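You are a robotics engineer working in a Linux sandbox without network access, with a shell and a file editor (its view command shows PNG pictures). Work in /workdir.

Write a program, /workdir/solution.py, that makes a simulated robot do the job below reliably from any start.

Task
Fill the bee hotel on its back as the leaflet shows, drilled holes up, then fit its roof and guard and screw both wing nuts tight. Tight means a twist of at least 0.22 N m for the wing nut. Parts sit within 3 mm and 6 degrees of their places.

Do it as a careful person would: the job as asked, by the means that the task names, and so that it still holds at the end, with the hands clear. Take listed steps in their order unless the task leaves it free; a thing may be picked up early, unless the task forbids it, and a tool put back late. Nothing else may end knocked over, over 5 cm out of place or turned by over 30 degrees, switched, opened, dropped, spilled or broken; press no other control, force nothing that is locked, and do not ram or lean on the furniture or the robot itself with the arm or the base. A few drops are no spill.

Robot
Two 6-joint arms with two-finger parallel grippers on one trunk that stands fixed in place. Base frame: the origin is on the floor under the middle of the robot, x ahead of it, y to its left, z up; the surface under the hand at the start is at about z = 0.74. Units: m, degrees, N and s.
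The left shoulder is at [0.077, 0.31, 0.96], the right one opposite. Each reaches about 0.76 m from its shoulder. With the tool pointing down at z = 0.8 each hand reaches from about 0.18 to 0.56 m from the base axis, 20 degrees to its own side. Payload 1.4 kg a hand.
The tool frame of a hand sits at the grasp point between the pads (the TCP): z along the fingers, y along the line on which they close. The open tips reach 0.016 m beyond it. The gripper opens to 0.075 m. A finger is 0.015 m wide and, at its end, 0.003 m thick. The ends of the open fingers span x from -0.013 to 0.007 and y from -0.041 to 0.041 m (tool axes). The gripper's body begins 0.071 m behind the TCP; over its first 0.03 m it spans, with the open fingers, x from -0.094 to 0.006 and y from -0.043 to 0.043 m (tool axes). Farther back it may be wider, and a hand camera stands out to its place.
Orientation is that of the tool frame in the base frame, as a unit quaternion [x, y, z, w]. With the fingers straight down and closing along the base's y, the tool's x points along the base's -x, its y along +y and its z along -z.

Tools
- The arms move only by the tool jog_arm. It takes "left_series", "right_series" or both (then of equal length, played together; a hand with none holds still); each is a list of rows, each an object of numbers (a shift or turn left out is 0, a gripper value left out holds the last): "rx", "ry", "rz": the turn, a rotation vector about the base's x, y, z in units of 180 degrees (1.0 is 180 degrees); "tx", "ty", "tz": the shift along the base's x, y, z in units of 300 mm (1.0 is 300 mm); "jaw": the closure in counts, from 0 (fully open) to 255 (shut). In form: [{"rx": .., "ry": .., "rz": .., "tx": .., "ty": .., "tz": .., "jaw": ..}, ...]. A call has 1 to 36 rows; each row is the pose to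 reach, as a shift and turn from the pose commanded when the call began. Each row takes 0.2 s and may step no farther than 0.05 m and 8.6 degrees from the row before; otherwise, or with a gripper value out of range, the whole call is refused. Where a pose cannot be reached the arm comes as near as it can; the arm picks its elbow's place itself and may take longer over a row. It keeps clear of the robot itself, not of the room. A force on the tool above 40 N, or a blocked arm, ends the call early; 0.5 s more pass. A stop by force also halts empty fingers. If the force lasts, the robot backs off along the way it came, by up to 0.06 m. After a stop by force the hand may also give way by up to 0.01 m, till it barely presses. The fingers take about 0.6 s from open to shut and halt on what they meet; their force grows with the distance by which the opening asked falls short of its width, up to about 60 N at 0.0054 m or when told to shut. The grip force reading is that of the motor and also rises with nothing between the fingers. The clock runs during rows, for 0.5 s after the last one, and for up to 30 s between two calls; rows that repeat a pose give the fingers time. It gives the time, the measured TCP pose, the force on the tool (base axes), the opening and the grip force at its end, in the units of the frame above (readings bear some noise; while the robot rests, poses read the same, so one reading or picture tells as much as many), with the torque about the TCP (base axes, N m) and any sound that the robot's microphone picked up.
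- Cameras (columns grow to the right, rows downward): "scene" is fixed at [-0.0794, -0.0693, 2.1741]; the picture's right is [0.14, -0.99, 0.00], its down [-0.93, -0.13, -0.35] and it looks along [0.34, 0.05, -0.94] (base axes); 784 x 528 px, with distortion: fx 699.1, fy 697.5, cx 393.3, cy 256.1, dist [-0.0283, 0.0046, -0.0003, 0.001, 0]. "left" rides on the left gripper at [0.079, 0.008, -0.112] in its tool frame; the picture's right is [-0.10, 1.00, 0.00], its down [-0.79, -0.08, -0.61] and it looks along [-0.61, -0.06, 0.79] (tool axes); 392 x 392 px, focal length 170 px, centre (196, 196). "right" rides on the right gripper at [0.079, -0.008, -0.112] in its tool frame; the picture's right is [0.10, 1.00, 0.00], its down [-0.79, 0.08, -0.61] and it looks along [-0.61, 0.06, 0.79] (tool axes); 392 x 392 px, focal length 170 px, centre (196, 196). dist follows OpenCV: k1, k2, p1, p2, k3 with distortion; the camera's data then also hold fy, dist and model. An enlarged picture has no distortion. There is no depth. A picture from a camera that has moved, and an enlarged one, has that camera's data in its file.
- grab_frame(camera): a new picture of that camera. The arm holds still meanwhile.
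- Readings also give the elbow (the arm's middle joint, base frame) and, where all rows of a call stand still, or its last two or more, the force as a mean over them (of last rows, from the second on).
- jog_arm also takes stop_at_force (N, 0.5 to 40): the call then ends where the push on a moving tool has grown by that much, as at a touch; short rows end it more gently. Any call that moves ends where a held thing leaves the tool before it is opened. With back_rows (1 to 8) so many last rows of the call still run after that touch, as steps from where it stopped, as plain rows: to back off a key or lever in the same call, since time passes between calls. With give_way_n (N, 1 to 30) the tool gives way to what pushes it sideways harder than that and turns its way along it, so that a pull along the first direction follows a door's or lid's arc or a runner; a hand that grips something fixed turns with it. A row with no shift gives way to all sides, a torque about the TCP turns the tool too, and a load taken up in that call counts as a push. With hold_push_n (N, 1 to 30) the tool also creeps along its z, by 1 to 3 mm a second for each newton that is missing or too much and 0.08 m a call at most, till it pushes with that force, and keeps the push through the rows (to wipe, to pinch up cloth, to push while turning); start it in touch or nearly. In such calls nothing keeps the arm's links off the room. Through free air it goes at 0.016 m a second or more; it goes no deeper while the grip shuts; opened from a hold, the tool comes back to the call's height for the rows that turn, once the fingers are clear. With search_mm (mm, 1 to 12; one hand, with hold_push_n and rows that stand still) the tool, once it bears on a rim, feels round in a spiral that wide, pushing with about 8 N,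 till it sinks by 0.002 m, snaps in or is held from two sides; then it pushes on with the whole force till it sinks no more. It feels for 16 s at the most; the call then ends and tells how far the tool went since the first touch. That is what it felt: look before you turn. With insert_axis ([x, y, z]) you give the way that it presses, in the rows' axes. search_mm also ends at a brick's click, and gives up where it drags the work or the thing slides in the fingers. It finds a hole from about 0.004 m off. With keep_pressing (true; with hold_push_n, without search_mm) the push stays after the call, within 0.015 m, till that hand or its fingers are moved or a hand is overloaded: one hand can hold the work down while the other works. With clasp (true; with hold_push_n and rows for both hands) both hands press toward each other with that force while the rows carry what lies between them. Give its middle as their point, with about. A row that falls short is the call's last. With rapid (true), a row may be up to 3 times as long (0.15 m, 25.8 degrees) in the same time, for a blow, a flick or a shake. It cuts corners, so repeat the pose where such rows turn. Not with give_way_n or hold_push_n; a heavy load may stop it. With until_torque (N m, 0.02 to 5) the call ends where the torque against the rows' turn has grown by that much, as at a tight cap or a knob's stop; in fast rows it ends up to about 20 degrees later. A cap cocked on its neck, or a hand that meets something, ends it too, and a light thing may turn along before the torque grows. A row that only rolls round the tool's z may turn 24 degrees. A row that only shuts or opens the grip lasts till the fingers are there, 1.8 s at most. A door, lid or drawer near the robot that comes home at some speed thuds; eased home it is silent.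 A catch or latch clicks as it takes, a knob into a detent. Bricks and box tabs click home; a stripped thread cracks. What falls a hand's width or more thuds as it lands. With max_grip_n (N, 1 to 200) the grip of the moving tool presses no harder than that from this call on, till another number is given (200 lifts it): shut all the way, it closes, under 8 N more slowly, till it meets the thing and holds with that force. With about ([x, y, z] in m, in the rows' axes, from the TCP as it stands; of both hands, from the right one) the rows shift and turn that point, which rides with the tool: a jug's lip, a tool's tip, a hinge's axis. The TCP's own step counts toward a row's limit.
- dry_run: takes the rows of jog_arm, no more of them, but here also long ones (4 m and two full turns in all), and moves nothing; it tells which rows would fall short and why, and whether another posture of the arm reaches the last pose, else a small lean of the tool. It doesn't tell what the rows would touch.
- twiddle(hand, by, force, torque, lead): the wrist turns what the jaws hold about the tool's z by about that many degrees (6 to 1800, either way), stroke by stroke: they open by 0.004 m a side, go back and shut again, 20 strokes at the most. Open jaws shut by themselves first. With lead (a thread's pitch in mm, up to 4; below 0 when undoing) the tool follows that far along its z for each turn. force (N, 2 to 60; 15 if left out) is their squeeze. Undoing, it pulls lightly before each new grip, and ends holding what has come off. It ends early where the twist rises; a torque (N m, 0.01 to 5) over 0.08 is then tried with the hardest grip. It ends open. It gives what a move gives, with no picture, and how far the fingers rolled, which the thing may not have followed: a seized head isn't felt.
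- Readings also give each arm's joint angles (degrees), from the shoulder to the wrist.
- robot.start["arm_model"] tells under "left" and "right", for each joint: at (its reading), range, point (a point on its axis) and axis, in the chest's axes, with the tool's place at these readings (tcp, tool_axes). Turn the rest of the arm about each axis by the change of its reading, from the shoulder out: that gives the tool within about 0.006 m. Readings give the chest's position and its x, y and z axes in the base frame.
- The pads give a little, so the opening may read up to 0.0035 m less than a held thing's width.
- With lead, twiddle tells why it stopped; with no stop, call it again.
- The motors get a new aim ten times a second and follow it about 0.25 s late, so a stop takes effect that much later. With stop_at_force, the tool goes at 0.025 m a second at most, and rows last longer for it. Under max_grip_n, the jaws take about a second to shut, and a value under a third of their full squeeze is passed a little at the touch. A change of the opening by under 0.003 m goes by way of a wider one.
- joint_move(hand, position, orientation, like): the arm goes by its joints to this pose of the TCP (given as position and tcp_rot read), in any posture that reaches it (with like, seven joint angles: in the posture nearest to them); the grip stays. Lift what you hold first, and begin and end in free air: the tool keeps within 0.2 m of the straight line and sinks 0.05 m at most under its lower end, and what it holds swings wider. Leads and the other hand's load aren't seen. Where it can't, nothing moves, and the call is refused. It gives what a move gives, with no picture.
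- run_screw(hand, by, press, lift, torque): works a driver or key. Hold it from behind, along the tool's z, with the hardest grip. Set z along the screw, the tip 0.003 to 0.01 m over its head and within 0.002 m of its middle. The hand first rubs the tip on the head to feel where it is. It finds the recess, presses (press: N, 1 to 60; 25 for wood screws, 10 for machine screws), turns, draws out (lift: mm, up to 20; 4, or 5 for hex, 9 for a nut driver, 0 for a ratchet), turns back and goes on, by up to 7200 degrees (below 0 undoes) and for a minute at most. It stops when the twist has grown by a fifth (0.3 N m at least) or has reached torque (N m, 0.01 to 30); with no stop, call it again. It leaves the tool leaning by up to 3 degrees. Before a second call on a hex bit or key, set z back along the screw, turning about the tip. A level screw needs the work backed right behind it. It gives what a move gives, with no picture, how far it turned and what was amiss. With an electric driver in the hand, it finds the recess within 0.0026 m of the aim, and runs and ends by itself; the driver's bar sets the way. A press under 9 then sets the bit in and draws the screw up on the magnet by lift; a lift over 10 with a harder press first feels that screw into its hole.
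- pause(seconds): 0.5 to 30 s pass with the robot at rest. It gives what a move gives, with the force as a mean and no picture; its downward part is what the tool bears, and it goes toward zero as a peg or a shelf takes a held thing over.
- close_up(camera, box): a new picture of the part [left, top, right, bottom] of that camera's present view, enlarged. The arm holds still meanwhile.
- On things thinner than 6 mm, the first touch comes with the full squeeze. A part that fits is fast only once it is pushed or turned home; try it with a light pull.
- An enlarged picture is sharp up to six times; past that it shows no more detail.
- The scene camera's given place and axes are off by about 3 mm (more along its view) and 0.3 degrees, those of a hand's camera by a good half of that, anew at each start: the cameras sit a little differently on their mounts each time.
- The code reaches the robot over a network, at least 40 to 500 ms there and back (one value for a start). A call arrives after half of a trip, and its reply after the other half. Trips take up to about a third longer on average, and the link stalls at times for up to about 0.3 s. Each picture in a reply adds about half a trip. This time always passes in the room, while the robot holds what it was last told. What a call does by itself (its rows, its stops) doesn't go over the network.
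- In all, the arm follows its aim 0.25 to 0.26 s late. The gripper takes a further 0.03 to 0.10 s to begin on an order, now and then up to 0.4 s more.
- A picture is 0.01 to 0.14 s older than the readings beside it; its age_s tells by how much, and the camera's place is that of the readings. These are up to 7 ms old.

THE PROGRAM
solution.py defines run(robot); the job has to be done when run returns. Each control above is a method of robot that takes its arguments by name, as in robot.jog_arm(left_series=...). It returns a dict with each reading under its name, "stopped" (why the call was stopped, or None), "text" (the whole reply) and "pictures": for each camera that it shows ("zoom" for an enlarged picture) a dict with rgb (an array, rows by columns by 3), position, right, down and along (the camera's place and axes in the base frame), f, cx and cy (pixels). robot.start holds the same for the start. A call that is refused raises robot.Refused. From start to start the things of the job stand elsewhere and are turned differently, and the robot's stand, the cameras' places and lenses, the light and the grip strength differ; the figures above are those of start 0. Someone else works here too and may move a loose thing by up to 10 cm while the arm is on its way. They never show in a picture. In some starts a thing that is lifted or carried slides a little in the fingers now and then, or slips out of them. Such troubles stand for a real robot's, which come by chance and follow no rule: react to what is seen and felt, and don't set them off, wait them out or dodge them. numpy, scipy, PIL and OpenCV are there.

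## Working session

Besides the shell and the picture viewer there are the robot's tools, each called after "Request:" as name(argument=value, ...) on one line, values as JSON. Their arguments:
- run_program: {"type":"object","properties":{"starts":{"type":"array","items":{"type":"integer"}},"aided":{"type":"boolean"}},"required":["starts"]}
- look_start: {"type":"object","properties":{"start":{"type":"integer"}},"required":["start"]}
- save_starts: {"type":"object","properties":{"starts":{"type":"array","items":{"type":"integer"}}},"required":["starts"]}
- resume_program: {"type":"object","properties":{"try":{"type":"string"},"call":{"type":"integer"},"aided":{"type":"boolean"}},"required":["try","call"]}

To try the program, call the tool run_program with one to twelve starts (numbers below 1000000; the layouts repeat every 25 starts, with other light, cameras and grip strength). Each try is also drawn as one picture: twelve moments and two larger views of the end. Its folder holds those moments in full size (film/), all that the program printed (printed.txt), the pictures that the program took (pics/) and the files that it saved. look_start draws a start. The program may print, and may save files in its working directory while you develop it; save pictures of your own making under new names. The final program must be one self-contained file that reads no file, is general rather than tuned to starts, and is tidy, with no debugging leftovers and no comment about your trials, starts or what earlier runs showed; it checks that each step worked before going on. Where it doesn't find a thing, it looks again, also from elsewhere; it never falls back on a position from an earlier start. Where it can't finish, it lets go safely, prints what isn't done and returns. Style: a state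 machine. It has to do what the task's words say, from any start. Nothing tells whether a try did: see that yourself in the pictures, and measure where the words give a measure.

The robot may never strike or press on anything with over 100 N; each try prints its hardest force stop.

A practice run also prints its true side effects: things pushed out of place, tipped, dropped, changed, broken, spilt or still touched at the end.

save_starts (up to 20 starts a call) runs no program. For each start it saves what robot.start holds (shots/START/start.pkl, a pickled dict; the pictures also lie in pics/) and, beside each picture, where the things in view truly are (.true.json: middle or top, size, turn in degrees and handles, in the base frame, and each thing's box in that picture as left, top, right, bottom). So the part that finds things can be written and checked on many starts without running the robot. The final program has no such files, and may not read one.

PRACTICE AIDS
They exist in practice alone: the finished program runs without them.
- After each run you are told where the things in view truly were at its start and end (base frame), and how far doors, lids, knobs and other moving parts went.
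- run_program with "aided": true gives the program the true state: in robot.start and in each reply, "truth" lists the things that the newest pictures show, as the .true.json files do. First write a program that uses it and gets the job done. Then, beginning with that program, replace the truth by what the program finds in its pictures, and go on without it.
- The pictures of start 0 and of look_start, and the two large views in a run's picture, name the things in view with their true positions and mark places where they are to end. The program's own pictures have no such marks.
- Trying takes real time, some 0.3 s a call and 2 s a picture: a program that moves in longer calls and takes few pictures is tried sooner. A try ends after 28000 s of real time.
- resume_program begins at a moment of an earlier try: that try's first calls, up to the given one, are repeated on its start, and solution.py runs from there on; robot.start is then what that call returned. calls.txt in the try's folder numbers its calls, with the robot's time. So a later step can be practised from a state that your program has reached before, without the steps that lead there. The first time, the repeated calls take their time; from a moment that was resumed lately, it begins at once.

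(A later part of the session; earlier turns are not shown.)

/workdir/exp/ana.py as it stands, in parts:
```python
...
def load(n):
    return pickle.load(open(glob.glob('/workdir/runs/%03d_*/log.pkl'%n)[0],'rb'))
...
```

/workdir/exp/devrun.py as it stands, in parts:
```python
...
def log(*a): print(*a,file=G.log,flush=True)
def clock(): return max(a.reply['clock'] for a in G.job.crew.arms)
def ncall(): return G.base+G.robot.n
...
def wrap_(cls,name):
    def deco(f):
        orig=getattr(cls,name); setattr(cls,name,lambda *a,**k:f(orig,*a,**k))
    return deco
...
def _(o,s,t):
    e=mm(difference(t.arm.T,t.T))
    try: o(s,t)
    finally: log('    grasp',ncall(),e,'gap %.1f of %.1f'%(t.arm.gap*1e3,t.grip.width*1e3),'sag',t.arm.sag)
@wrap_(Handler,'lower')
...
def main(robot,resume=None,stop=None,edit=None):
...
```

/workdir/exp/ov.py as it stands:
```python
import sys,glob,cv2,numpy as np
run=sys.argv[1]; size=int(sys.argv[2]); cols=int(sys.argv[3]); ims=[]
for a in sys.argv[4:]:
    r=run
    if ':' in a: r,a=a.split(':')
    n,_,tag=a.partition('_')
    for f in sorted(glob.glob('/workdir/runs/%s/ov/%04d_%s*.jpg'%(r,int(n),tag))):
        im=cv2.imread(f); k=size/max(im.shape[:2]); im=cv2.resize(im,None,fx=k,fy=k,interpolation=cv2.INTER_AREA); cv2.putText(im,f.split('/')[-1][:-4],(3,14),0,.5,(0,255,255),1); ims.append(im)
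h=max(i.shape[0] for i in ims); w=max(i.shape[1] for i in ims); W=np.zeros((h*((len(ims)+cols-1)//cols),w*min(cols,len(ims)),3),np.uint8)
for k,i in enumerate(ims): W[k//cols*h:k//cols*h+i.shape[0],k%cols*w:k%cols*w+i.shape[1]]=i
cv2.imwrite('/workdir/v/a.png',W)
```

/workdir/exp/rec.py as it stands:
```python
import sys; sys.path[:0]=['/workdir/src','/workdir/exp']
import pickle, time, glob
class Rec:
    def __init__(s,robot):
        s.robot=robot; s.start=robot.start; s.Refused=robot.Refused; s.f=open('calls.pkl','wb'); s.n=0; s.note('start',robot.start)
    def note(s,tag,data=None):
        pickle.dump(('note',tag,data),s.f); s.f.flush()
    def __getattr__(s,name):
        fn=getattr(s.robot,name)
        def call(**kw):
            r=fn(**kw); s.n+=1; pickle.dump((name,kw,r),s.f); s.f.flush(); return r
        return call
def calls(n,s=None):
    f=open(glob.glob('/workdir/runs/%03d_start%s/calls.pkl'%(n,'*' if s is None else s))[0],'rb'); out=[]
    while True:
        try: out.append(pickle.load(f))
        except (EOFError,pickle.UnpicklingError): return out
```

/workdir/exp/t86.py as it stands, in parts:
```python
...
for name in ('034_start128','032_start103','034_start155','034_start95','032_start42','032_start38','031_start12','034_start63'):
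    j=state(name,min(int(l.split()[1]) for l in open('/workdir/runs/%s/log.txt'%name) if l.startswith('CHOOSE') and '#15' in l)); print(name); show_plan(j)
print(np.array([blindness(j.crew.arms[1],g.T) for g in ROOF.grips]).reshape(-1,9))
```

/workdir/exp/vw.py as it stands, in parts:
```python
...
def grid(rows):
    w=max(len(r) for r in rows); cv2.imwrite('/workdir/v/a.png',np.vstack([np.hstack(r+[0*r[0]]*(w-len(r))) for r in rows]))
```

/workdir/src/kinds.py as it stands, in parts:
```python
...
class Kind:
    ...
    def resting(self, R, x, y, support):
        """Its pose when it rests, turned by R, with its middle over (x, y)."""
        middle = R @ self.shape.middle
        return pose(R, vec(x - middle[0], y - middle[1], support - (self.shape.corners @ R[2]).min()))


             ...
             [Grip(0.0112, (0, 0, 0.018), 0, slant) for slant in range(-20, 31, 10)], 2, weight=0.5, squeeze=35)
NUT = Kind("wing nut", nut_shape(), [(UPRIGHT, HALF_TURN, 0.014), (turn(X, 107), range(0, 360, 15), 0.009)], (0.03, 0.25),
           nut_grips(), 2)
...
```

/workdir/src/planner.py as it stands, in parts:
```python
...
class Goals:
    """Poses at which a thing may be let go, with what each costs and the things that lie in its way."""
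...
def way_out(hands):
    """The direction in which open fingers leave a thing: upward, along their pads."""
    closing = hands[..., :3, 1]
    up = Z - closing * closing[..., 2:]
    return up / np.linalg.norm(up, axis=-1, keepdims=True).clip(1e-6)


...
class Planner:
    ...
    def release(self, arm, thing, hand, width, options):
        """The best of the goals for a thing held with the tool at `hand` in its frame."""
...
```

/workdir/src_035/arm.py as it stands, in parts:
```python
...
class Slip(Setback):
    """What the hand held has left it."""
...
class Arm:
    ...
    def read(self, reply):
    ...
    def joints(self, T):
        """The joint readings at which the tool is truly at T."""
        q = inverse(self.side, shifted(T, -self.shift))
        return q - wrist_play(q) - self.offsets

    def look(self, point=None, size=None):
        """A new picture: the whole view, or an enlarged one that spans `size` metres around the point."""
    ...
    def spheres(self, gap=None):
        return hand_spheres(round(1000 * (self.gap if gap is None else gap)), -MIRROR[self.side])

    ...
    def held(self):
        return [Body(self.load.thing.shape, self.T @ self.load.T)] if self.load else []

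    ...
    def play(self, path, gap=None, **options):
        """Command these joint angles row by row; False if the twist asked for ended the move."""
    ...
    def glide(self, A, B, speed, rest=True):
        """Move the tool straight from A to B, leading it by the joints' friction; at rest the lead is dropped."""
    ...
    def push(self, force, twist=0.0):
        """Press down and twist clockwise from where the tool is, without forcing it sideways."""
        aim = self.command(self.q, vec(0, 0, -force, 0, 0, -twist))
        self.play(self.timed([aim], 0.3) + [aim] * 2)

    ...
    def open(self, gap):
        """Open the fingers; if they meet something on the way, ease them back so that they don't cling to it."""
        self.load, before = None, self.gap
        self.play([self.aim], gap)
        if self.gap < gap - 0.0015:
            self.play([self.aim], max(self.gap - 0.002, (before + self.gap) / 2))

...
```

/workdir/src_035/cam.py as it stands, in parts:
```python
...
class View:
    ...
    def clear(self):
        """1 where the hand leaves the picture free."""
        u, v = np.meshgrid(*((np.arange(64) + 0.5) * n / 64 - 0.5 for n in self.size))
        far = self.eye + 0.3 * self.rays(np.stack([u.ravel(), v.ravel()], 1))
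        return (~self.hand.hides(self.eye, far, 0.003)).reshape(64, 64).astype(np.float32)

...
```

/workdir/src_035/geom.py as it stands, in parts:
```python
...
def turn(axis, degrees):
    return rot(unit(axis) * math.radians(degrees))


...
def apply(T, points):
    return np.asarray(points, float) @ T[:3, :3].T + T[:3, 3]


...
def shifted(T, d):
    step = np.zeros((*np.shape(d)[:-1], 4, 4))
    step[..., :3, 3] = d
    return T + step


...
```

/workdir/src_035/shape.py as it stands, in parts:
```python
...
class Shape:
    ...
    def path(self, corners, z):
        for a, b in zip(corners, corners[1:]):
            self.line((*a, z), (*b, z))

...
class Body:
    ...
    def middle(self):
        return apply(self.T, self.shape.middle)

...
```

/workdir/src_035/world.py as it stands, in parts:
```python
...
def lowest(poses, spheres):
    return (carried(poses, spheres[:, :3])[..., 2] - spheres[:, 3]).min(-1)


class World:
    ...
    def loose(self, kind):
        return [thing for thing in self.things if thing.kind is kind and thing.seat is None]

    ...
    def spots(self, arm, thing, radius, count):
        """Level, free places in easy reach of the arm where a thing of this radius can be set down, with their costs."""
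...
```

```bash
cd /workdir; cat > exp/inject3.py <<'E'
from devrun import *
START=int(os.getcwd().split('start')[-1]); rng=np.random.default_rng(START)
done=set()
@wrap_(Job,'choose')
def _(o,s):
    if 'cut' not in done: done.add('cut'); s.places=[PLACES[17],PLACES[18]]
    return o(s)
@wrap_(Planner,'better_sites')
def _(o,s): return None
@wrap_(Job,'plan')
def _(o,s,things):
    c=s.world.loose(NUT)
    if not things and c: things=[min(c,key=lambda t:t.T[2,2]+0.01*(t.middle[1]>-0.2))]
    return o(s,things)
@wrap_(Job,'carry')
def _(o,s):
    arm=s.crew.active
    if s.thing.kind is NUT and arm.load.width==0.0144:
        s.tries.clear(); s.planner.failures=[]
        sp=s.world.spots(arm,s.thing,0.03,6)
        poses=[shifted(NUT.resting(turn(Z,y)@turn(X,t),*p),0.028*Z) for p,_ in sp for y in range(0,360,15) for t in (-62,62)]
        rel=s.planner.release(arm,s.thing,inv(arm.load.T),0.0144,[Goals(poses,rng.uniform(0,8,len(poses)))])
        if rel.T is not None:
            s.crew.go(arm,arm.joints(rel.T@inv(arm.load.T)),4)
            arm.play([arm.aim]*4,0.04); log('    INJECT drop'); raise Slip('dropped on purpose')
    return o(s)
E
cat > solution.py <<'E'
import sys; sys.path[:0]=['/workdir/exp']
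from inject3 import *
def run(robot): main(robot, stop=lambda j:clock()>720)
E
```

```text
(no output)
```

Request:
run_program(starts=[254,235,232,240,212,213])

```text
start 254: the program ran to its end; ended at 724 s after 345 calls; force stops 0; side effects: none; picture: runs/036_start254/film.png
truly, at the start (base frame, m): hotel case middle [0.402, 0.036, 0.787], turned -29.0 degrees; long divider middle [0.605, 0.39, 0.777], turned -90.0 degrees; short divider middle [0.55, 0.39, 0.777], turned -90.0 degrees; bamboo cane middle [0.419, 0.578, 0.769], turned -123.0 degrees; bamboo cane middle [0.499, 0.558, 0.769], turned -125.0 degrees; bamboo cane middle [0.376, 0.548, 0.769], turned -74.0 degrees; bamboo cane middle [0.44, 0.178, 0.769], turned -143.0 degrees; bamboo cane middle [0.559, 0.264, 0.777], turned 179.0 degrees; bamboo cane middle [0.514, 0.249, 0.777], turned -108.0 degrees; nesting tube middle [0.492, 0.144, 0.751], turned -178.0 degrees; nesting tube middle [0.43, 0.307, 0.777], turned -69.0 degrees; nesting tube middle [0.274, 0.163, 0.751], turned 125.0 degrees; nesting tube middle [0.702, 0.323, 0.769], turned -172.0 degrees; drilled block middle [0.327, 0.328, 0.777], turned 2.0 degrees; drilled block middle [0.373, 0.435, 0.777], turned 176.0 degrees; birch log middle [0.598, 0.168, 0.773], turned -110.0 degrees
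truly, at the end (base frame, m): hotel case middle [0.402, 0.036, 0.787], turned -29.0 degrees; long divider middle [0.605, 0.39, 0.777], turned -90.0 degrees; short divider middle [0.55, 0.39, 0.777], turned -90.0 degrees; bamboo cane middle [0.419, 0.578, 0.769], turned -123.0 degrees; bamboo cane middle [0.499, 0.558, 0.769], turned -125.0 degrees; bamboo cane middle [0.376, 0.548, 0.769], turned -74.0 degrees; bamboo cane middle [0.44, 0.178, 0.769], turned -143.0 degrees; bamboo cane middle [0.559, 0.264, 0.777], turned 179.0 degrees; bamboo cane middle [0.514, 0.249, 0.777], turned -108.0 degrees; nesting tube middle [0.492, 0.144, 0.751], turned -178.0 degrees; nesting tube middle [0.274, 0.163, 0.751], turned 125.0 degrees; nesting tube middle [0.702, 0.323, 0.769], turned -172.0 degrees; drilled block middle [0.327, 0.328, 0.777], turned 2.0 degrees; drilled block middle [0.373, 0.435, 0.777], turned 176.0 degrees; birch log middle [0.598, 0.168, 0.773], turned -110.0 degrees; gable roof middle [0.573, -0.362, 0.791], turned -110.0 degrees
carry: dropped on purpose
carry: dropped on purpose
carry: dropped on purpose
carry: dropped on purpose
carry: dropped on purpose
carry: dropped on purpose
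carry: dropped on purpose
carry: dropped on purpose
carry: dropped on purpose
stopped

start 235: the program ran to its end; ended at 729 s after 347 calls; force stops 0; side effects: none; picture: runs/036_start235/film.png
truly, at the start (base frame, m): hotel case middle [0.447, 0.024, 0.787], turned 94.0 degrees; long divider middle [0.605, 0.34, 0.777], turned -90.0 degrees; short divider middle [0.55, 0.34, 0.777], turned -90.0 degrees; bamboo cane middle [0.457, 0.198, 0.777], turned -45.0 degrees; bamboo cane middle [0.28, 0.28, 0.769], turned -82.0 degrees; bamboo cane middle [0.318, 0.052, 0.769], turned -122.0 degrees; bamboo cane middle [0.531, 0.196, 0.777], turned -55.0 degrees; bamboo cane middle [0.617, 0.08, 0.769], turned -7.0 degrees; bamboo cane middle [0.483, 0.39, 0.777], turned -18.0 degrees; nesting tube middle [0.41, 0.163, 0.777], turned 173.0 degrees; nesting tube middle [0.32, 0.108, 0.769], turned 35.0 degrees; nesting tube middle [0.299, 0.215, 0.769], turned 162.0 degrees; nesting tube middle [0.286, 0.478, 0.751], turned -168.0 degrees; drilled block middle [0.458, 0.478, 0.769], turned 146.0 degrees; drilled block middle [0.559, 0.484, 0.755], turned -130.0 degrees; birch log middle [0.49, 0.275, 0.777], turned 147.0 degrees
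truly, at the end (base frame, m): hotel case middle [0.447, 0.024, 0.787], turned 94.0 degrees; long divider middle [0.605, 0.34, 0.777], turned -90.0 degrees; short divider middle [0.55, 0.34, 0.777], turned -90.0 degrees; bamboo cane middle [0.457, 0.198, 0.777], turned -45.0 degrees; bamboo cane middle [0.28, 0.28, 0.769], turned -82.0 degrees; bamboo cane middle [0.318, 0.052, 0.769], turned -122.0 degrees; bamboo cane middle [0.531, 0.196, 0.777], turned -55.0 degrees; bamboo cane middle [0.617, 0.08, 0.769], turned -7.0 degrees; bamboo cane middle [0.483, 0.39, 0.777], turned -18.0 degrees; nesting tube middle [0.41, 0.163, 0.777], turned 173.0 degrees; nesting tube middle [0.32, 0.108, 0.769], turned 35.0 degrees; nesting tube middle [0.286, 0.478, 0.751], turned -168.0 degrees; drilled block middle [0.458, 0.478, 0.769], turned 146.0 degrees; drilled block middle [0.559, 0.484, 0.755], turned -130.0 degrees; birch log middle [0.49, 0.275, 0.777], turned 147.0 degrees; gable roof middle [0.606, -0.347, 0.791], turned -118.0 degrees
carry: dropped on purpose
carry: dropped on purpose
carry: dropped on purpose
stopped

start 232: the program ran to its end; ended at 721 s after 358 calls; force stops 0; side effects: none; picture: runs/036_start232/film.png
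truly, at the start (base frame, m): hotel case middle [0.367, -0.019, 0.787], turned -91.0 degrees; long divider middle [0.555, 0.29, 0.777], turned -90.0 degrees; short divider middle [0.5, 0.29, 0.777], turned -90.0 degrees; bamboo cane middle [0.352, 0.181, 0.777], turned 74.0 degrees; bamboo cane middle [0.451, 0.29, 0.777], turned 155.0 degrees; bamboo cane middle [0.468, 0.429, 0.748], turned -179.0 degrees; bamboo cane middle [0.582, 0.203, 0.777], turned 94.0 degrees; bamboo cane middle [0.372, 0.438, 0.769], turned -159.0 degrees; bamboo cane middle [0.553, -0.107, 0.769], turned -127.0 degrees; nesting tube middle [0.371, 0.482, 0.769], turned -19.0 degrees; nesting tube middle [0.25, 0.017, 0.769], turned 111.0 degrees; nesting tube middle [0.566, 0.041, 0.751], turned -5.0 degrees; nesting tube middle [0.679, 0.282, 0.769], turned -114.0 degrees; drilled block middle [0.649, 0.389, 0.769], turned -161.0 degrees; drilled block middle [0.463, 0.122, 0.777], turned 85.0 degrees; birch log middle [0.411, 0.372, 0.777], turned -158.0 degrees
truly, at the end (base frame, m): hotel case middle [0.367, -0.019, 0.787], turned -91.0 degrees; long divider middle [0.555, 0.29, 0.777], turned -90.0 degrees; short divider middle [0.5, 0.29, 0.777], turned -90.0 degrees; bamboo cane middle [0.352, 0.181, 0.777], turned 74.0 degrees; bamboo cane middle [0.451, 0.29, 0.777], turned 155.0 degrees; bamboo cane middle [0.468, 0.429, 0.748], turned -179.0 degrees; bamboo cane middle [0.582, 0.203, 0.777], turned 94.0 degrees; bamboo cane middle [0.372, 0.438, 0.769], turned -159.0 degrees; bamboo cane middle [0.553, -0.107, 0.769], turned -127.0 degrees; nesting tube middle [0.371, 0.482, 0.769], turned -19.0 degrees; nesting tube middle [0.25, 0.017, 0.769], turned 111.0 degrees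; nesting tube middle [0.566, 0.041, 0.751], turned -5.0 degrees; nesting tube middle [0.679, 0.282, 0.769], turned -114.0 degrees; drilled block middle [0.649, 0.389, 0.769], turned -161.0 degrees; drilled block middle [0.463, 0.122, 0.777], turned 85.0 degrees; birch log middle [0.411, 0.372, 0.777], turned -158.0 degrees
pick: right hand out of reach, approached as far as the arm can
carry: dropped on purpose
carry: dropped on purpose
carry: dropped on purpose
carry: dropped on purpose
carry: dropped on purpose
carry: dropped on purpose
stopped

start 240: the program ran to its end; ended at 722 s after 351 calls; force stops 0; side effects: none; picture: runs/036_start240/film.png
truly, at the start (base frame, m): hotel case middle [0.442, -0.119, 0.787], turned -100.0 degrees; long divider middle [0.555, 0.24, 0.777], turned -90.0 degrees; short divider middle [0.5, 0.24, 0.777], turned -90.0 degrees; bamboo cane middle [0.313, 0.077, 0.777], turned 36.0 degrees; bamboo cane middle [0.5, 0.126, 0.777], turned 24.0 degrees; bamboo cane middle [0.537, 0.009, 0.769], turned -39.0 degrees; bamboo cane middle [0.264, 0.003, 0.769], turned -31.0 degrees; bamboo cane middle [0.447, 0.403, 0.769], turned 92.0 degrees; bamboo cane middle [0.485, 0.01, 0.769], turned 3.0 degrees; nesting tube middle [0.573, 0.134, 0.777], turned 132.0 degrees; nesting tube middle [0.697, 0.25, 0.769], turned -122.0 degrees; nesting tube middle [0.625, 0.211, 0.751], turned 89.0 degrees; nesting tube middle [0.273, 0.391, 0.769], turned -47.0 degrees; drilled block middle [0.546, 0.393, 0.769], turned 172.0 degrees; drilled block middle [0.292, -0.054, 0.769], turned -115.0 degrees; birch log middle [0.374, 0.053, 0.777], turned -111.0 degrees
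truly, at the end (base frame, m): hotel case middle [0.442, -0.119, 0.787], turned -100.0 degrees; long divider middle [0.555, 0.24, 0.777], turned -90.0 degrees; short divider middle [0.5, 0.24, 0.777], turned -90.0 degrees; bamboo cane middle [0.313, 0.077, 0.777], turned 36.0 degrees; bamboo cane middle [0.5, 0.126, 0.777], turned 24.0 degrees; bamboo cane middle [0.537, 0.009, 0.769], turned -39.0 degrees; bamboo cane middle [0.264, 0.003, 0.769], turned -31.0 degrees; bamboo cane middle [0.447, 0.403, 0.769], turned 92.0 degrees; bamboo cane middle [0.485, 0.01, 0.769], turned 3.0 degrees; nesting tube middle [0.573, 0.134, 0.777], turned 132.0 degrees; nesting tube middle [0.697, 0.25, 0.769], turned -122.0 degrees; nesting tube middle [0.625, 0.211, 0.751], turned 89.0 degrees; nesting tube middle [0.273, 0.391, 0.769], turned -47.0 degrees; drilled block middle [0.546, 0.393, 0.769], turned 172.0 degrees; drilled block middle [0.292, -0.054, 0.769], turned -115.0 degrees; birch log middle [0.374, 0.053, 0.777], turned -111.0 degrees
carry: dropped on purpose
carry: dropped on purpose
carry: dropped on purpose
carry: dropped on purpose
stopped

start 212: the program ran to its end; ended at 725 s after 322 calls; force stops 0; side effects: none; picture: runs/036_start212/film.png
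truly, at the start (base frame, m): hotel case middle [0.481, -0.078, 0.787], turned 80.0 degrees; long divider middle [0.605, 0.24, 0.777], turned -90.0 degrees; short divider middle [0.55, 0.24, 0.777], turned -90.0 degrees; bamboo cane middle [0.457, 0.304, 0.777], turned 154.0 degrees; bamboo cane middle [0.405, 0.219, 0.777], turned 117.0 degrees; bamboo cane middle [0.472, 0.129, 0.777], turned 22.0 degrees; bamboo cane middle [0.529, 0.373, 0.769], turned 32.0 degrees; bamboo cane middle [0.447, 0.074, 0.777], turned -55.0 degrees; bamboo cane middle [0.417, -0.208, 0.769], turned 14.0 degrees; nesting tube middle [0.391, 0.079, 0.777], turned -98.0 degrees; nesting tube middle [0.311, 0.404, 0.769], turned 42.0 degrees; nesting tube middle [0.387, 0.411, 0.769], turned 176.0 degrees; nesting tube middle [0.619, -0.208, 0.769], turned -158.0 degrees; drilled block middle [0.699, 0.155, 0.769], turned -69.0 degrees; drilled block middle [0.594, 0.1, 0.777], turned -131.0 degrees; birch log middle [0.32, -0.184, 0.769], turned 104.0 degrees
truly, at the end (base frame, m): hotel case middle [0.481, -0.078, 0.787], turned 80.0 degrees; long divider middle [0.605, 0.24, 0.777], turned -90.0 degrees; short divider middle [0.55, 0.24, 0.777], turned -90.0 degrees; bamboo cane middle [0.457, 0.304, 0.777], turned 154.0 degrees; bamboo cane middle [0.405, 0.219, 0.777], turned 117.0 degrees; bamboo cane middle [0.472, 0.129, 0.777], turned 22.0 degrees; bamboo cane middle [0.529, 0.373, 0.769], turned 32.0 degrees; bamboo cane middle [0.447, 0.074, 0.777], turned -55.0 degrees; bamboo cane middle [0.417, -0.208, 0.769], turned 14.0 degrees; nesting tube middle [0.391, 0.079, 0.777], turned -98.0 degrees; nesting tube middle [0.311, 0.404, 0.769], turned 42.0 degrees; nesting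 tube middle [0.387, 0.411, 0.769], turned 176.0 degrees; nesting tube middle [0.619, -0.208, 0.769], turned -158.0 degrees; drilled block middle [0.699, 0.155, 0.769], turned -69.0 degrees; drilled block middle [0.594, 0.1, 0.777], turned -131.0 degrees; birch log middle [0.32, -0.184, 0.769], turned 104.0 degrees
carry: dropped on purpose
carry: dropped on purpose
carry: dropped on purpose
carry: dropped on purpose
carry: right hand out of reach, approached as far as the arm can
stopped

start 213: the program ran to its end; ended at 724 s after 367 calls; force stops 0; side effects: none; picture: runs/036_start213/film.png
truly, at the start (base frame, m): hotel case middle [0.467, 0.002, 0.787], turned -90.0 degrees; long divider middle [0.605, 0.34, 0.777], turned -90.0 degrees; short divider middle [0.55, 0.34, 0.777], turned -90.0 degrees; bamboo cane middle [0.397, 0.115, 0.763], turned -54.0 degrees; bamboo cane middle [0.426, 0.464, 0.769], turned 21.0 degrees; bamboo cane middle [0.467, 0.178, 0.777], turned 179.0 degrees; bamboo cane middle [0.28, 0.453, 0.769], turned 41.0 degrees; bamboo cane middle [0.312, 0.514, 0.769], turned 102.0 degrees; bamboo cane middle [0.286, 0.255, 0.748], turned -92.0 degrees; nesting tube middle [0.519, 0.179, 0.777], turned 129.0 degrees; nesting tube middle [0.678, 0.319, 0.769], turned -34.0 degrees; nesting tube middle [0.406, 0.505, 0.769], turned 4.0 degrees; nesting tube middle [0.285, 0.347, 0.769], turned 176.0 degrees; drilled block middle [0.761, 0.27, 0.769], turned 37.0 degrees; drilled block middle [0.326, -0.017, 0.769], turned -32.0 degrees; birch log middle [0.594, 0.024, 0.769], turned -86.0 degrees
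truly, at the end (base frame, m): hotel case middle [0.467, 0.002, 0.787], turned -90.0 degrees; long divider middle [0.605, 0.34, 0.777], turned -90.0 degrees; short divider middle [0.55, 0.34, 0.777], turned -90.0 degrees; bamboo cane middle [0.397, 0.115, 0.763], turned -54.0 degrees; bamboo cane middle [0.467, 0.178, 0.777], turned 179.0 degrees; bamboo cane middle [0.28, 0.453, 0.769], turned 41.0 degrees; bamboo cane middle [0.312, 0.514, 0.769], turned 102.0 degrees; bamboo cane middle [0.286, 0.255, 0.748], turned -92.0 degrees; nesting tube middle [0.519, 0.179, 0.777], turned 129.0 degrees; nesting tube middle [0.678, 0.319, 0.769], turned -34.0 degrees; nesting tube middle [0.406, 0.505, 0.769], turned 4.0 degrees; drilled block middle [0.761, 0.27, 0.769], turned 37.0 degrees; drilled block middle [0.326, -0.017, 0.769], turned -32.0 degrees; birch log middle [0.594, 0.024, 0.769], turned -86.0 degrees; gable roof middle [0.675, -0.311, 0.788], turned -153.0 degrees; mesh guard middle [0.416, -0.199, 0.767], turned 18.0 degrees
carry: dropped on purpose
carry: dropped on purpose
carry: dropped on purpose
carry: dropped on purpose
carry: dropped on purpose
carry: dropped on purpose
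carry: dropped on purpose
carry: dropped on purpose
carry: dropped on purpose
carry: dropped on purpose
stopped
```

```bash
cd /workdir; for s in 254 235 232 240 212 213; do echo == $s; sed -n '/^SURVEY/,$p' runs/036_start$s/log.txt | awk '/^    plan/{p=$0} /grasp/{print substr(p,9,200); print $0} /SETBACK/&&!/purpose/{print} /NONE|^SURVEY/{print}' | sed 's/wing nut //; s/ sag.*//; s/ cost.*//; s/    grasp/  ->/' | paste -sd' ' | sed 's/ \([lr] (\)/\n\1/g' | sed 's/  */ /g' | grep -v 'tilt [0-3] r0.* of 14.4$'; done
```

```text
== 254
SURVEY 31 t79 cpu12 #0 
r (0.445 -0.425 0.746) yaw 1 tilt 90 r0.40 lean 13 skew 7 gap 22 -> spot (0.32 -0.56) yaw -45 tilt 34 lean 61 -> 132 [-0.5 1.3 4. -0.1 0.3 0.1] gap 10.6 of 11.5 
r (0.545 -0.103 0.750) yaw 90 tilt 46 r0.52 lean 16 skew 7 gap 36 -> place lean 30 -> 150 [-0.1 -0.3 2.8 0.1 -0.1 -0.2] gap 14.3 of 14.4 
r (0.366 -0.571 0.747) yaw -7 tilt 122 r0.41 lean 33 skew 0 gap 22 -> spot (0.32 -0.56) yaw -30 tilt 34 lean 57 -> 172 [-1.2 -0.7 -0.4 0.4 0.2 -0.1] gap 11.3 of 11.5 
r (0.329 -0.568 0.749) yaw -38 tilt 0 r0.38 lean 0 skew 0 gap 36 -> place lean 0 -> 189 [ 0.4 -1.8 1.6 -0.3 -0.1 0. ] gap 14.2 of 14.4 
r (0.397 -0.475 0.748) yaw 7 tilt 0 r0.38 lean 0 skew 0 gap 36 -> place lean 0 -> 211 [-0.9 -0.1 0.9 0.1 -0.2 -0.1] gap 13.9 of 14.4 
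r (0.439 -0.521 0.749) yaw 134 tilt 0 r0.44 lean 0 skew 0 gap 36 -> place lean 0 -> 233 [-0.3 0.4 1.2 0.2 0. -0.2] gap 14.1 of 14.4 
r (0.433 -0.532 0.749) yaw 76 tilt 0 r0.44 lean 0 skew 0 gap 36 -> place lean 0 -> 255 [-0.2 -0.7 1.7 0. 0. 0.2] gap 14.0 of 14.4 
r (0.392 -0.528 0.749) yaw 89 tilt 0 r0.40 lean 0 skew 0 gap 36 -> place lean 0 -> 277 [ 0.5 -0.1 1.5 -0. 0.2 -0. ] gap 13.8 of 14.4 
r (0.333 -0.551 0.750) yaw 128 tilt 0 r0.37 lean 0 skew 0 gap 36 -> place lean 0 -> 299 [ 0.3 0.5 -0.1 0.3 -0.1 0.2] gap 14.3 of 14.4 
r (0.387 -0.524 0.749) yaw 115 tilt 0 r0.40 lean 0 skew 0 gap 36 -> place lean 0 -> 321 [-0. -1.8 1. 0.1 -0.3 -0. ] gap 14.2 of 14.4 
== 235
SURVEY 31 t78 cpu13 #0 
r (0.286 -0.346 0.744) yaw -79 tilt 122 r0.23 lean 25 skew 7 gap 22 -> spot (0.32 -0.60) yaw -30 tilt 29 lean 61 -> 132 [-0.8 0.2 0.1 0.3 0.1 -0. ] gap 11.7 of 11.5 
r (0.325 -0.611 0.749) yaw 138 tilt 0 r0.41 lean 30 skew 0 gap 36 -> place lean 30 -> 149 [-1. -0.2 2.2 0.1 0.1 -0.2] gap 14.2 of 14.4 
r (0.473 -0.539 0.745) yaw 17 tilt 90 r0.48 lean 1 skew 0 gap 34 -> spot (0.48 -0.36) yaw -15 tilt 29 lean 63 -> 171 [-0.1 -1.2 1.4 0.2 -0.3 -0.2] gap 12.8 of 11.5 
r (0.478 -0.381 0.753) yaw -22 tilt 122 r0.43 lean 37 skew 0 gap 22 -> spot (0.48 -0.36) yaw -15 tilt 29 lean 63 -> 188 [ 0.8 -2.1 1.9 0. -0.5 -0. ] gap 10.8 of 11.5 
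r (0.480 -0.356 0.756) yaw 153 tilt 0 r0.42 lean 30 skew 0 gap 36 -> place lean 30 -> 205 [ 0.2 -0.9 1.4 -0.2 -0.2 -0.3] gap 13.7 of 14.4 
r (0.338 -0.587 0.749) yaw 114 tilt 0 r0.40 lean 30 skew 0 gap 36 -> place lean 30 -> 227 [-0.7 -0.9 1.6 -0.2 0.3 -0.1] gap 14.0 of 14.4 
r (0.470 -0.475 0.745) yaw -179 tilt 122 r0.45 lean 43 skew 0 gap 22 -> spot (0.32 -0.60) yaw 135 tilt 34 lean 61 -> 249 [ 1.9 3.4 4.9 -0.5 -0.1 0.4] gap 10.8 of 11.5 
r (0.367 -0.556 0.747) yaw 140 tilt 90 r0.40 lean 1 skew 0 gap 34 -> spot (0.47 -0.36) yaw 165 tilt 29 lean 63 -> 266 [ 0.3 -1.2 1.1 -0. -0.3 -0.1] gap 11.6 of 11.5 
r (0.365 -0.553 0.746) yaw 148 tilt 122 r0.40 lean 32 skew 0 gap 22 -> spot (0.32 -0.60) yaw 105 tilt 29 lean 61 -> 283 [ 1.8 1.5 2.5 0.2 -0.1 0. ] gap 11.8 of 11.5 
r (0.373 -0.559 0.747) yaw 103 tilt 122 r0.41 lean 27 skew 7 gap 22 -> spot (0.47 -0.36) yaw 150 tilt 29 lean 61 -> 301 [0.1 2.1 0.6 0.1 0.5 0.3] gap 12.1 of 11.5 
r (0.376 -0.579 0.746) yaw 117 tilt 90 r0.42 lean 19 skew 0 gap 34 -> spot (0.32 -0.60) yaw 105 tilt 29 lean 61 -> 337 [-0.5 1.1 0.2 0.2 0.2 -0. ] gap 12.4 of 11.5
== 232
SURVEY 31 t77 cpu12 #0 SETBACK 126 Setback right hand out of reach, approached as far as the arm can 
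r (0.238 -0.394 0.744) yaw -89 tilt 122 r0.20 lean 11 skew 21 gap 34 -> spot (0.35 -0.46) yaw 120 tilt 29 lean 61 -> 140 [-0.8 0.7 -0.5 0.5 0.1 -0. ] gap 12.1 of 11.5 
r (0.402 -0.446 0.757) yaw 108 tilt 0 r0.37 lean 0 skew 0 gap 36 -> place lean 0 -> 160 [ 0.1 0.4 0.4 -0.1 0.2 0.3] gap 14.4 of 14.4 
r (0.334 -0.652 0.751) yaw 155 tilt 0 r0.45 lean 0 skew 0 gap 36 -> place lean 0 -> 182 [-0.5 -1.2 -0. -0.1 0.1 -0.1] gap 14.3 of 14.4 
r (0.307 -0.564 0.747) yaw 75 tilt 122 r0.36 lean 34 skew 0 gap 22 -> spot (0.35 -0.46) yaw 135 tilt 29 lean 61 -> 204 [ 3.2 0.5 2. 0. -0.4 0.3] gap 11.4 of 11.5 
r (0.352 -0.455 0.757) yaw 103 tilt 0 r0.33 lean 0 skew 0 gap 36 -> place lean 0 -> 221 [-1.1 0.1 -0.5 -0. 0.1 -0.1] gap 14.2 of 14.4 
r (0.407 -0.620 0.747) yaw 147 tilt 90 r0.47 lean 18 skew 0 gap 34 -> spot (0.35 -0.46) yaw 120 tilt 29 lean 61 -> 243 [-1. -1. 1.4 0.1 -0. -0. ] gap 11.9 of 11.5 
r (0.378 -0.448 0.755) yaw 107 tilt 90 r0.35 lean 18 skew 0 gap 34 -> spot (0.35 -0.46) yaw 120 tilt 29 lean 61 -> 281 [ 0.2 1.4 -0.8 -0. 0.1 0.2] gap 12.0 of 11.5 
r (0.382 -0.442 0.757) yaw -91 tilt 0 r0.35 lean 0 skew 0 gap 36 -> place lean 0 -> 298 [ 0.2 0.1 0.2 0.1 -0.1 -0. ] gap 14.2 of 14.4 
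r (0.296 -0.557 0.749) yaw 90 tilt 0 r0.35 lean 0 skew 0 gap 36 -> place lean 0 -> 320 [ 2. -0.6 0.5 -0.1 -0.2 0.1] gap 13.7 of 14.4 
== 240
SURVEY 31 t78 cpu12 #0 
r (0.451 -0.578 0.747) yaw 9 tilt 122 r0.48 lean 34 skew 14 gap 34 -> spot (0.27 -0.63) yaw 30 tilt 34 lean 61 -> 138 [-1.3 -2.2 1.2 0.3 0. -0.5] gap 10.7 of 11.5 
r (0.277 -0.649 0.746) yaw 34 tilt 122 r0.41 lean 11 skew 21 gap 34 -> spot (0.27 -0.64) yaw 105 tilt 29 lean 61 -> 156 [ 0.2 0.6 -0.7 -0.1 -0.2 0.2] gap 11.6 of 11.5 
r (0.293 -0.617 0.750) yaw -135 tilt 0 r0.39 lean 0 skew 0 gap 36 -> place lean 0 -> 173 [-0.2 0.1 1.6 -0.1 -0. 0. ] gap 14.1 of 14.4 
r (0.365 -0.591 0.745) yaw -113 tilt 122 r0.42 lean 32 skew 0 gap 22 -> spot (0.27 -0.64) yaw 105 tilt 29 lean 61 -> 195 [-1.2 -0.7 -0.2 0.3 -0.1 -0. ] gap 11.5 of 11.5 
r (0.303 -0.603 0.750) yaw -51 tilt 0 r0.39 lean 0 skew 0 gap 36 -> place lean 0 -> 212 [-1.4 -0.5 -0.3 0.2 -0.1 -0.4] gap 13.8 of 14.4 
r (0.272 -0.709 0.747) yaw -6 tilt 90 r0.46 lean 18 skew 0 gap 34 -> spot (0.27 -0.63) yaw -30 tilt 34 lean 56 -> 234 [-1.1 -1. 0.7 -0.1 -0.1 -0.1] gap 11.8 of 11.5 
r (0.278 -0.638 0.749) yaw 141 tilt 0 r0.40 lean 0 skew 0 gap 36 -> place lean 0 -> 251 [0.1 1.7 0.4 0.1 0.3 0.1] gap 13.9 of 14.4 
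r (0.294 -0.613 0.746) yaw 163 tilt 90 r0.39 lean 1 skew 0 gap 34 -> spot (0.27 -0.64) yaw 120 tilt 34 lean 58 -> 273 [-1.3 0.3 -0.4 0.1 0.1 -0. ] gap 11.7 of 11.5 
r (0.321 -0.586 0.747) yaw 144 tilt 122 r0.39 lean 32 skew 0 gap 22 -> spot (0.27 -0.64) yaw 105 tilt 29 lean 61 -> 290 [1.4 2.5 0.6 0. 0.1 0.2] gap 11.3 of 11.5 
r (0.269 -0.639 0.750) yaw 118 tilt 0 r0.40 lean 0 skew 0 gap 36 -> place lean 0 -> 319 [ 0.6 -0.5 0.4 0.1 -0.1 0.1] gap 14.1 of 14.4 
r (0.372 -0.590 0.746) yaw 101 tilt 122 r0.43 lean 32 skew 7 gap 22 -> spot (0.27 -0.64) yaw 120 tilt 34 lean 58 -> 344 [ 1.5 0.4 2.8 -0.3 -0.2 0.2] gap 10.5 of 11.5
== 212
SURVEY 31 t87 cpu13 #0 
r (0.281 -0.493 0.747) yaw 159 tilt 0 r0.29 lean 10 skew 0 gap 36 -> place lean 10 -> 131 [-0.9 -0.7 1.8 0.1 0.1 -0.2] gap 14.2 of 14.4 
r (0.537 -0.280 0.752) yaw 126 tilt 122 r0.48 lean 15 skew 21 gap 34 -> spot (0.40 -0.35) yaw 135 tilt 29 lean 61 -> 154 [-0.2 1.1 -1.4 -0.4 -0. 0.3] gap 10.8 of 11.5 
r (0.416 -0.337 0.753) yaw 151 tilt 122 r0.36 lean 33 skew 0 gap 22 -> spot (0.40 -0.35) yaw 135 tilt 29 lean 61 -> 174 [ 2.1 3.8 1.9 0.3 -0. 0.6] gap 11.8 of 11.5 
r (0.424 -0.338 0.754) yaw 122 tilt 122 r0.37 lean 27 skew 7 gap 34 -> spot (0.40 -0.35) yaw 135 tilt 29 lean 61 -> 195 [ 3.9 1.4 2.7 0. -0.5 0.3] gap 12.0 of 11.5 
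r (0.416 -0.338 0.753) yaw 134 tilt 122 r0.36 lean 33 skew 0 gap 22 -> spot (0.40 -0.35) yaw 135 tilt 29 lean 61 -> 224 [ 3.6 2.5 1.3 0. -0.7 0.2] gap 10.4 of 11.5 
r (0.403 -0.357 0.756) yaw 159 tilt 0 r0.35 lean 20 skew 0 gap 36 -> place lean 20 -> 241 [-0.2 -0.1 0.6 0.3 -0. -0.2] gap 14.3 of 14.4 
r (0.358 -0.601 0.749) yaw 153 tilt 0 r0.42 lean 20 skew 0 gap 36 -> place lean 20 -> 263 [-1.2 -0.1 0.4 0.1 -0.1 -0.3] gap 14.3 of 14.4 
r (0.387 -0.631 0.749) yaw 115 tilt 0 r0.47 lean 20 skew 0 gap 36 -> place lean 20 -> 285 [ 1.7 1.3 2. -0.1 -0.2 0.3] gap 13.8 of 14.4 
r (0.331 -0.686 0.747) yaw 17 tilt 122 r0.47 lean 11 skew 21 gap 34 -> spot (0.34 -0.43) yaw 120 tilt 29 lean 61 -> 308 [-2. 1.7 -1.6 0.7 0.5 0.2] gap 13.5 of 11.5 SETBACK 315 Setback right hand out of reach, approached as far as the arm can
== 213
SURVEY 31 t76 cpu12 #0 
r (0.493 -0.379 0.755) yaw 60 tilt 0 r0.44 lean 0 skew 0 gap 36 -> place lean 0 -> 150 [ 1.2 0.9 2.7 -0.3 -0.2 0.3] gap 14.0 of 14.4 
r (0.337 -0.519 0.748) yaw 104 tilt 0 r0.35 lean 0 skew 0 gap 36 -> place lean 0 -> 172 [ 0.8 -0.3 2. -0. -0.3 0.2] gap 13.9 of 14.4 
r (0.353 -0.577 0.746) yaw -27 tilt 122 r0.40 lean 33 skew 0 gap 22 -> spot (0.40 -0.42) yaw 0 tilt 29 lean 61 -> 194 [-0.9 -0.1 1.9 0.5 0.1 -0.4] gap 10.9 of 11.5 
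r (0.406 -0.414 0.757) yaw -169 tilt 0 r0.36 lean 0 skew 0 gap 36 -> place lean 0 -> 211 [-1.1 -0.5 -0.3 0.2 0.2 -0.2] gap 14.2 of 14.4 
r (0.439 -0.501 0.748) yaw 166 tilt 0 r0.43 lean 0 skew 0 gap 36 -> place lean 0 -> 233 [-0.6 -0.9 0.3 0.3 0.1 -0.3] gap 13.9 of 14.4 
r (0.369 -0.562 0.749) yaw 171 tilt 0 r0.41 lean 0 skew 0 gap 36 -> place lean 0 -> 255 [ 0.1 -0.9 1.4 0.1 0. -0.4] gap 14.0 of 14.4 
r (0.377 -0.550 0.748) yaw 115 tilt 0 r0.40 lean 0 skew 0 gap 36 -> place lean 0 -> 277 [ 0.5 -0.4 0.9 0. -0.1 -0.1] gap 14.3 of 14.4 
r (0.341 -0.590 0.749) yaw 116 tilt 0 r0.40 lean 0 skew 0 gap 36 -> place lean 0 -> 299 [-0.6 -2.1 2. -0. -0.2 -0.5] gap 14.0 of 14.4 
r (0.339 -0.517 0.748) yaw 101 tilt 0 r0.35 lean 0 skew 0 gap 36 -> place lean 0 -> 321 [ 0.7 0.1 1.3 -0.1 -0.1 0.2] gap 14.0 of 14.4 
r (0.425 -0.536 0.749) yaw 135 tilt 0 r0.43 lean 0 skew 0 gap 36 -> place lean 0 -> 343 [-1.3 -0.9 1.2 0.2 0.1 -0.3] gap 14.2 of 14.4 
```

```bash
cd /workdir; cat > exp/t91.py <<'E'
from vw import *
rows=[]; ims=[]
for s in (235,232,240,212,213,254):
    name='036_start%d'%s; L=open('/workdir/runs/%s/log.txt'%name).read().split('\n')
    for i,l in enumerate(L):
        if 'of 11.5' in l:
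            n=int(l.split()[1]); fs=sorted(f for f in os.listdir('/workdir/runs/%s/ov'%name) if f.endswith('load.jpg') and n<int(f[:4])<n+8)
            nxt=next((x for x in L[i:] if x.startswith('    again')),''); k=L.index(nxt,i) if nxt else 0; res=L[k+1].split('tilt')[1].split()[0] if nxt and 'tilt' in L[k+1] else '?'
            if fs:
                im=cv2.imread('/workdir/runs/%s/ov/%s'%(name,fs[-1])); im=cv2.resize(im,(165,165),interpolation=cv2.INTER_AREA)
                im=cv2.rotate(im,cv2.ROTATE_180) if 0 else im
                cv2.putText(im,'%d:%d>%s'%(s,n,res),(2,12),0,.45,(0,0,255),1); ims.append(im)
grid([ims[k:k+6] for k in range(0,len(ims),6)])
E
cd exp; python t91.py
```

```text
(no output)
```

View /workdir/v/a.png

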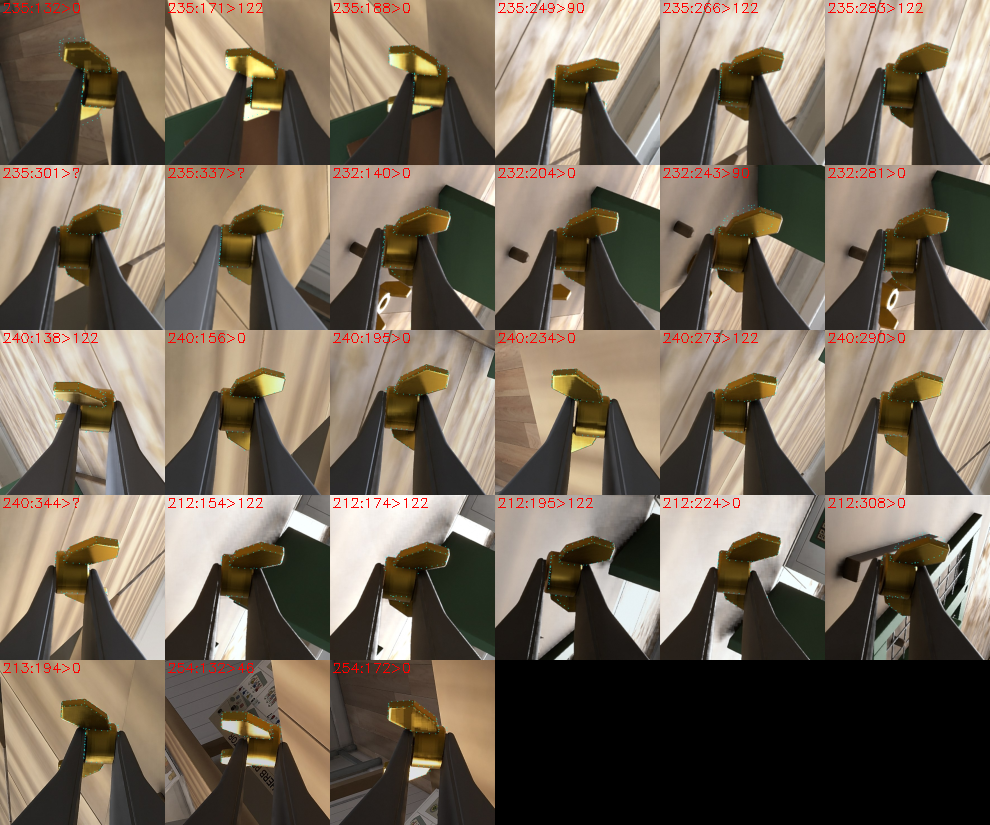

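```bash
cd /workdir; cat > exp/inject4.py <<'E'
from inject3 import *
done.add('cut')
def shot(arm,tag):
    v=arm.look(apply(arm.T,0.014*Z),0.075); cv2.imwrite('ov/%04d_rel_%s.jpg'%(ncall(),tag),v.rgb[...,::-1]); log('    rel',ncall(),tag,'tip z %.1f'%(1000*(lowest(arm.T,arm.spheres()[:6])-TABLE)),'body %.1f'%(1000*(lowest(arm.T,arm.spheres()[-30:])-TABLE)),'gap %.1f'%(arm.gap*1e3),arm.T[:3,3]*1000)
@wrap_(Handler,'let_go')
def _(o,s,arm,gap,lift,seat=None):
    thing=arm.load.thing; shot(arm,'down'); arm.push(0); s.world.put(thing,arm.held()[0].T); arm.open(gap); shot(arm,'open'); T=arm.T; w=way_out(T)
    for d in (0.005,0.01,0.02,0.035):
        arm.glide(arm.T,shifted(T,d*w),0.05,rest=False); shot(arm,'w%d'%(d*1000))
E
cat > solution.py <<'E'
import sys; sys.path[:0]=['/workdir/exp']
from inject4 import *
def run(robot): main(robot, resume=('036_start212',174), stop=lambda j:ncall()>245)
E
```

```text
(no output)
```

Request:
resume_program(try="036_start212", call=174)

```text
start 212: the program ran to its end; ended at 522 s after 72 calls; force stops 0; side effects: none; picture: runs/037_start212/film.png
truly, at the start (base frame, m): hotel case middle [0.481, -0.078, 0.787], turned 80.0 degrees; long divider middle [0.605, 0.24, 0.777], turned -90.0 degrees; short divider middle [0.55, 0.24, 0.777], turned -90.0 degrees; bamboo cane middle [0.457, 0.304, 0.777], turned 154.0 degrees; bamboo cane middle [0.405, 0.219, 0.777], turned 117.0 degrees; bamboo cane middle [0.472, 0.129, 0.777], turned 22.0 degrees; bamboo cane middle [0.529, 0.373, 0.769], turned 32.0 degrees; bamboo cane middle [0.447, 0.074, 0.777], turned -55.0 degrees; bamboo cane middle [0.417, -0.208, 0.769], turned 14.0 degrees; nesting tube middle [0.391, 0.079, 0.777], turned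 -98.0 degrees; nesting tube middle [0.311, 0.404, 0.769], turned 42.0 degrees; nesting tube middle [0.387, 0.411, 0.769], turned 176.0 degrees; nesting tube middle [0.619, -0.208, 0.769], turned -158.0 degrees; drilled block middle [0.699, 0.155, 0.769], turned -69.0 degrees; drilled block middle [0.594, 0.1, 0.777], turned -131.0 degrees; birch log middle [0.32, -0.184, 0.769], turned 104.0 degrees
truly, at the end (base frame, m): hotel case middle [0.481, -0.078, 0.787], turned 80.0 degrees; long divider middle [0.605, 0.24, 0.777], turned -90.0 degrees; short divider middle [0.55, 0.24, 0.777], turned -90.0 degrees; bamboo cane middle [0.457, 0.304, 0.777], turned 154.0 degrees; bamboo cane middle [0.405, 0.219, 0.777], turned 117.0 degrees; bamboo cane middle [0.472, 0.129, 0.777], turned 22.0 degrees; bamboo cane middle [0.529, 0.373, 0.769], turned 32.0 degrees; bamboo cane middle [0.447, 0.074, 0.777], turned -55.0 degrees; bamboo cane middle [0.417, -0.208, 0.769], turned 14.0 degrees; nesting tube middle [0.391, 0.079, 0.777], turned -98.0 degrees; nesting tube middle [0.311, 0.404, 0.769], turned 42.0 degrees; nesting tube middle [0.387, 0.411, 0.769], turned 176.0 degrees; nesting tube middle [0.619, -0.208, 0.769], turned -158.0 degrees; drilled block middle [0.699, 0.155, 0.769], turned -69.0 degrees; drilled block middle [0.594, 0.1, 0.777], turned -131.0 degrees; gable roof middle [0.656, -0.363, 0.79], turned 2.0 degrees
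carry: dropped on purpose
stopped
```

```bash
cd /workdir; grep 'rel \|plan\|grasp\|load' runs/037_start212/log.txt | cut -c1-150; python exp/ov.py 037_start212 165 6 $(ls runs/037_start212/ov | grep rel | cut -c1-4 | sed 's/$/_rel/')
```

```text
     load q0.55 [ 0.5  0.9 -0.1 -0.  10.9  0. ]  
     load q0.56 [ 0.5  0.9  0.  -0.1 10.8  0.2]  
    rel 182 down tip z 10.6 body 11.6 gap 11.6 [ 390.2 -357.9  764.7]
    rel 185 open tip z 10.7 body 13.8 gap 20.4 [ 391.6 -356.4  768.3]
    rel 187 w5 tip z 13.4 body 17.1 gap 20.7 [ 389.2 -359.5  771.4]
    rel 189 w10 tip z 15.9 body 19.7 gap 20.7 [ 386.4 -362.9  773.9]
    rel 191 w20 tip z 20.2 body 24.1 gap 20.7 [ 380.  -369.6  778.2]
    rel 193 w35 tip z 28.8 body 31.9 gap 20.7 [ 370.5 -379.8  786.7]
    plan r wing nut (0.406 -0.348 0.760) yaw 135 tilt 29 r0.35 lean 35 skew 0 gap 25 -> place lean 20 cost 5.3 0.0s
    plan r wing nut (0.423 -0.336 0.753) yaw 115 tilt 122 r0.36 lean 27 skew 7 gap 34 -> spot (0.40 -0.35) yaw 135 tilt 29 lean 61 cost 21.3 0.3s
    grasp 204 [ 2.4  1.4  3.4 -0.1  0.1  0.5] gap 12.0 of 11.5 sag [ 0.1 -0.1  0.1 -0.1 -0.1  0.1]
     load q0.55 [ 0.2  1.  -0.4 -0.1  0.3  0.2]  
    rel 209 down tip z 9.7 body 12.0 gap 11.9 [ 393.3 -357.9  764.1]
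    rel 212 open tip z 9.7 body 14.2 gap 20.6 [ 394.9 -357.   767.9]
    rel 214 w5 tip z 12.8 body 17.4 gap 20.7 [ 391.8 -360.1  771. ]
    rel 216 w10 tip z 14.1 body 19.0 gap 20.7 [ 388.8 -363.5  772.4]
    rel 218 w20 tip z 19.1 body 24.1 gap 20.7 [ 384.3 -370.2  777.4]
    rel 220 w35 tip z 26.1 body 30.4 gap 20.7 [ 375.6 -381.6  784.3]
    plan r wing nut (0.407 -0.348 0.760) yaw 135 tilt 29 r0.35 lean 35 skew 0 gap 25 -> place lean 20 cost 5.3 0.0s
    plan r wing nut (0.360 -0.599 0.747) yaw 152 tilt 0 r0.42 lean 20 skew 0 gap 36 -> place lean 20 cost 3.6 0.0s
    plan r wing nut (0.358 -0.599 0.748) yaw 153 tilt 0 r0.42 lean 20 skew 0 gap 36 -> place lean 20 cost 3.6 0.0s
    grasp 242 [ 0.8 -0.9  0.9  0.2 -0.3 -0.3] gap 13.9 of 14.4 sag [ 0.  -0.1 -0.  -0.1 -0.1 -0.1]
```

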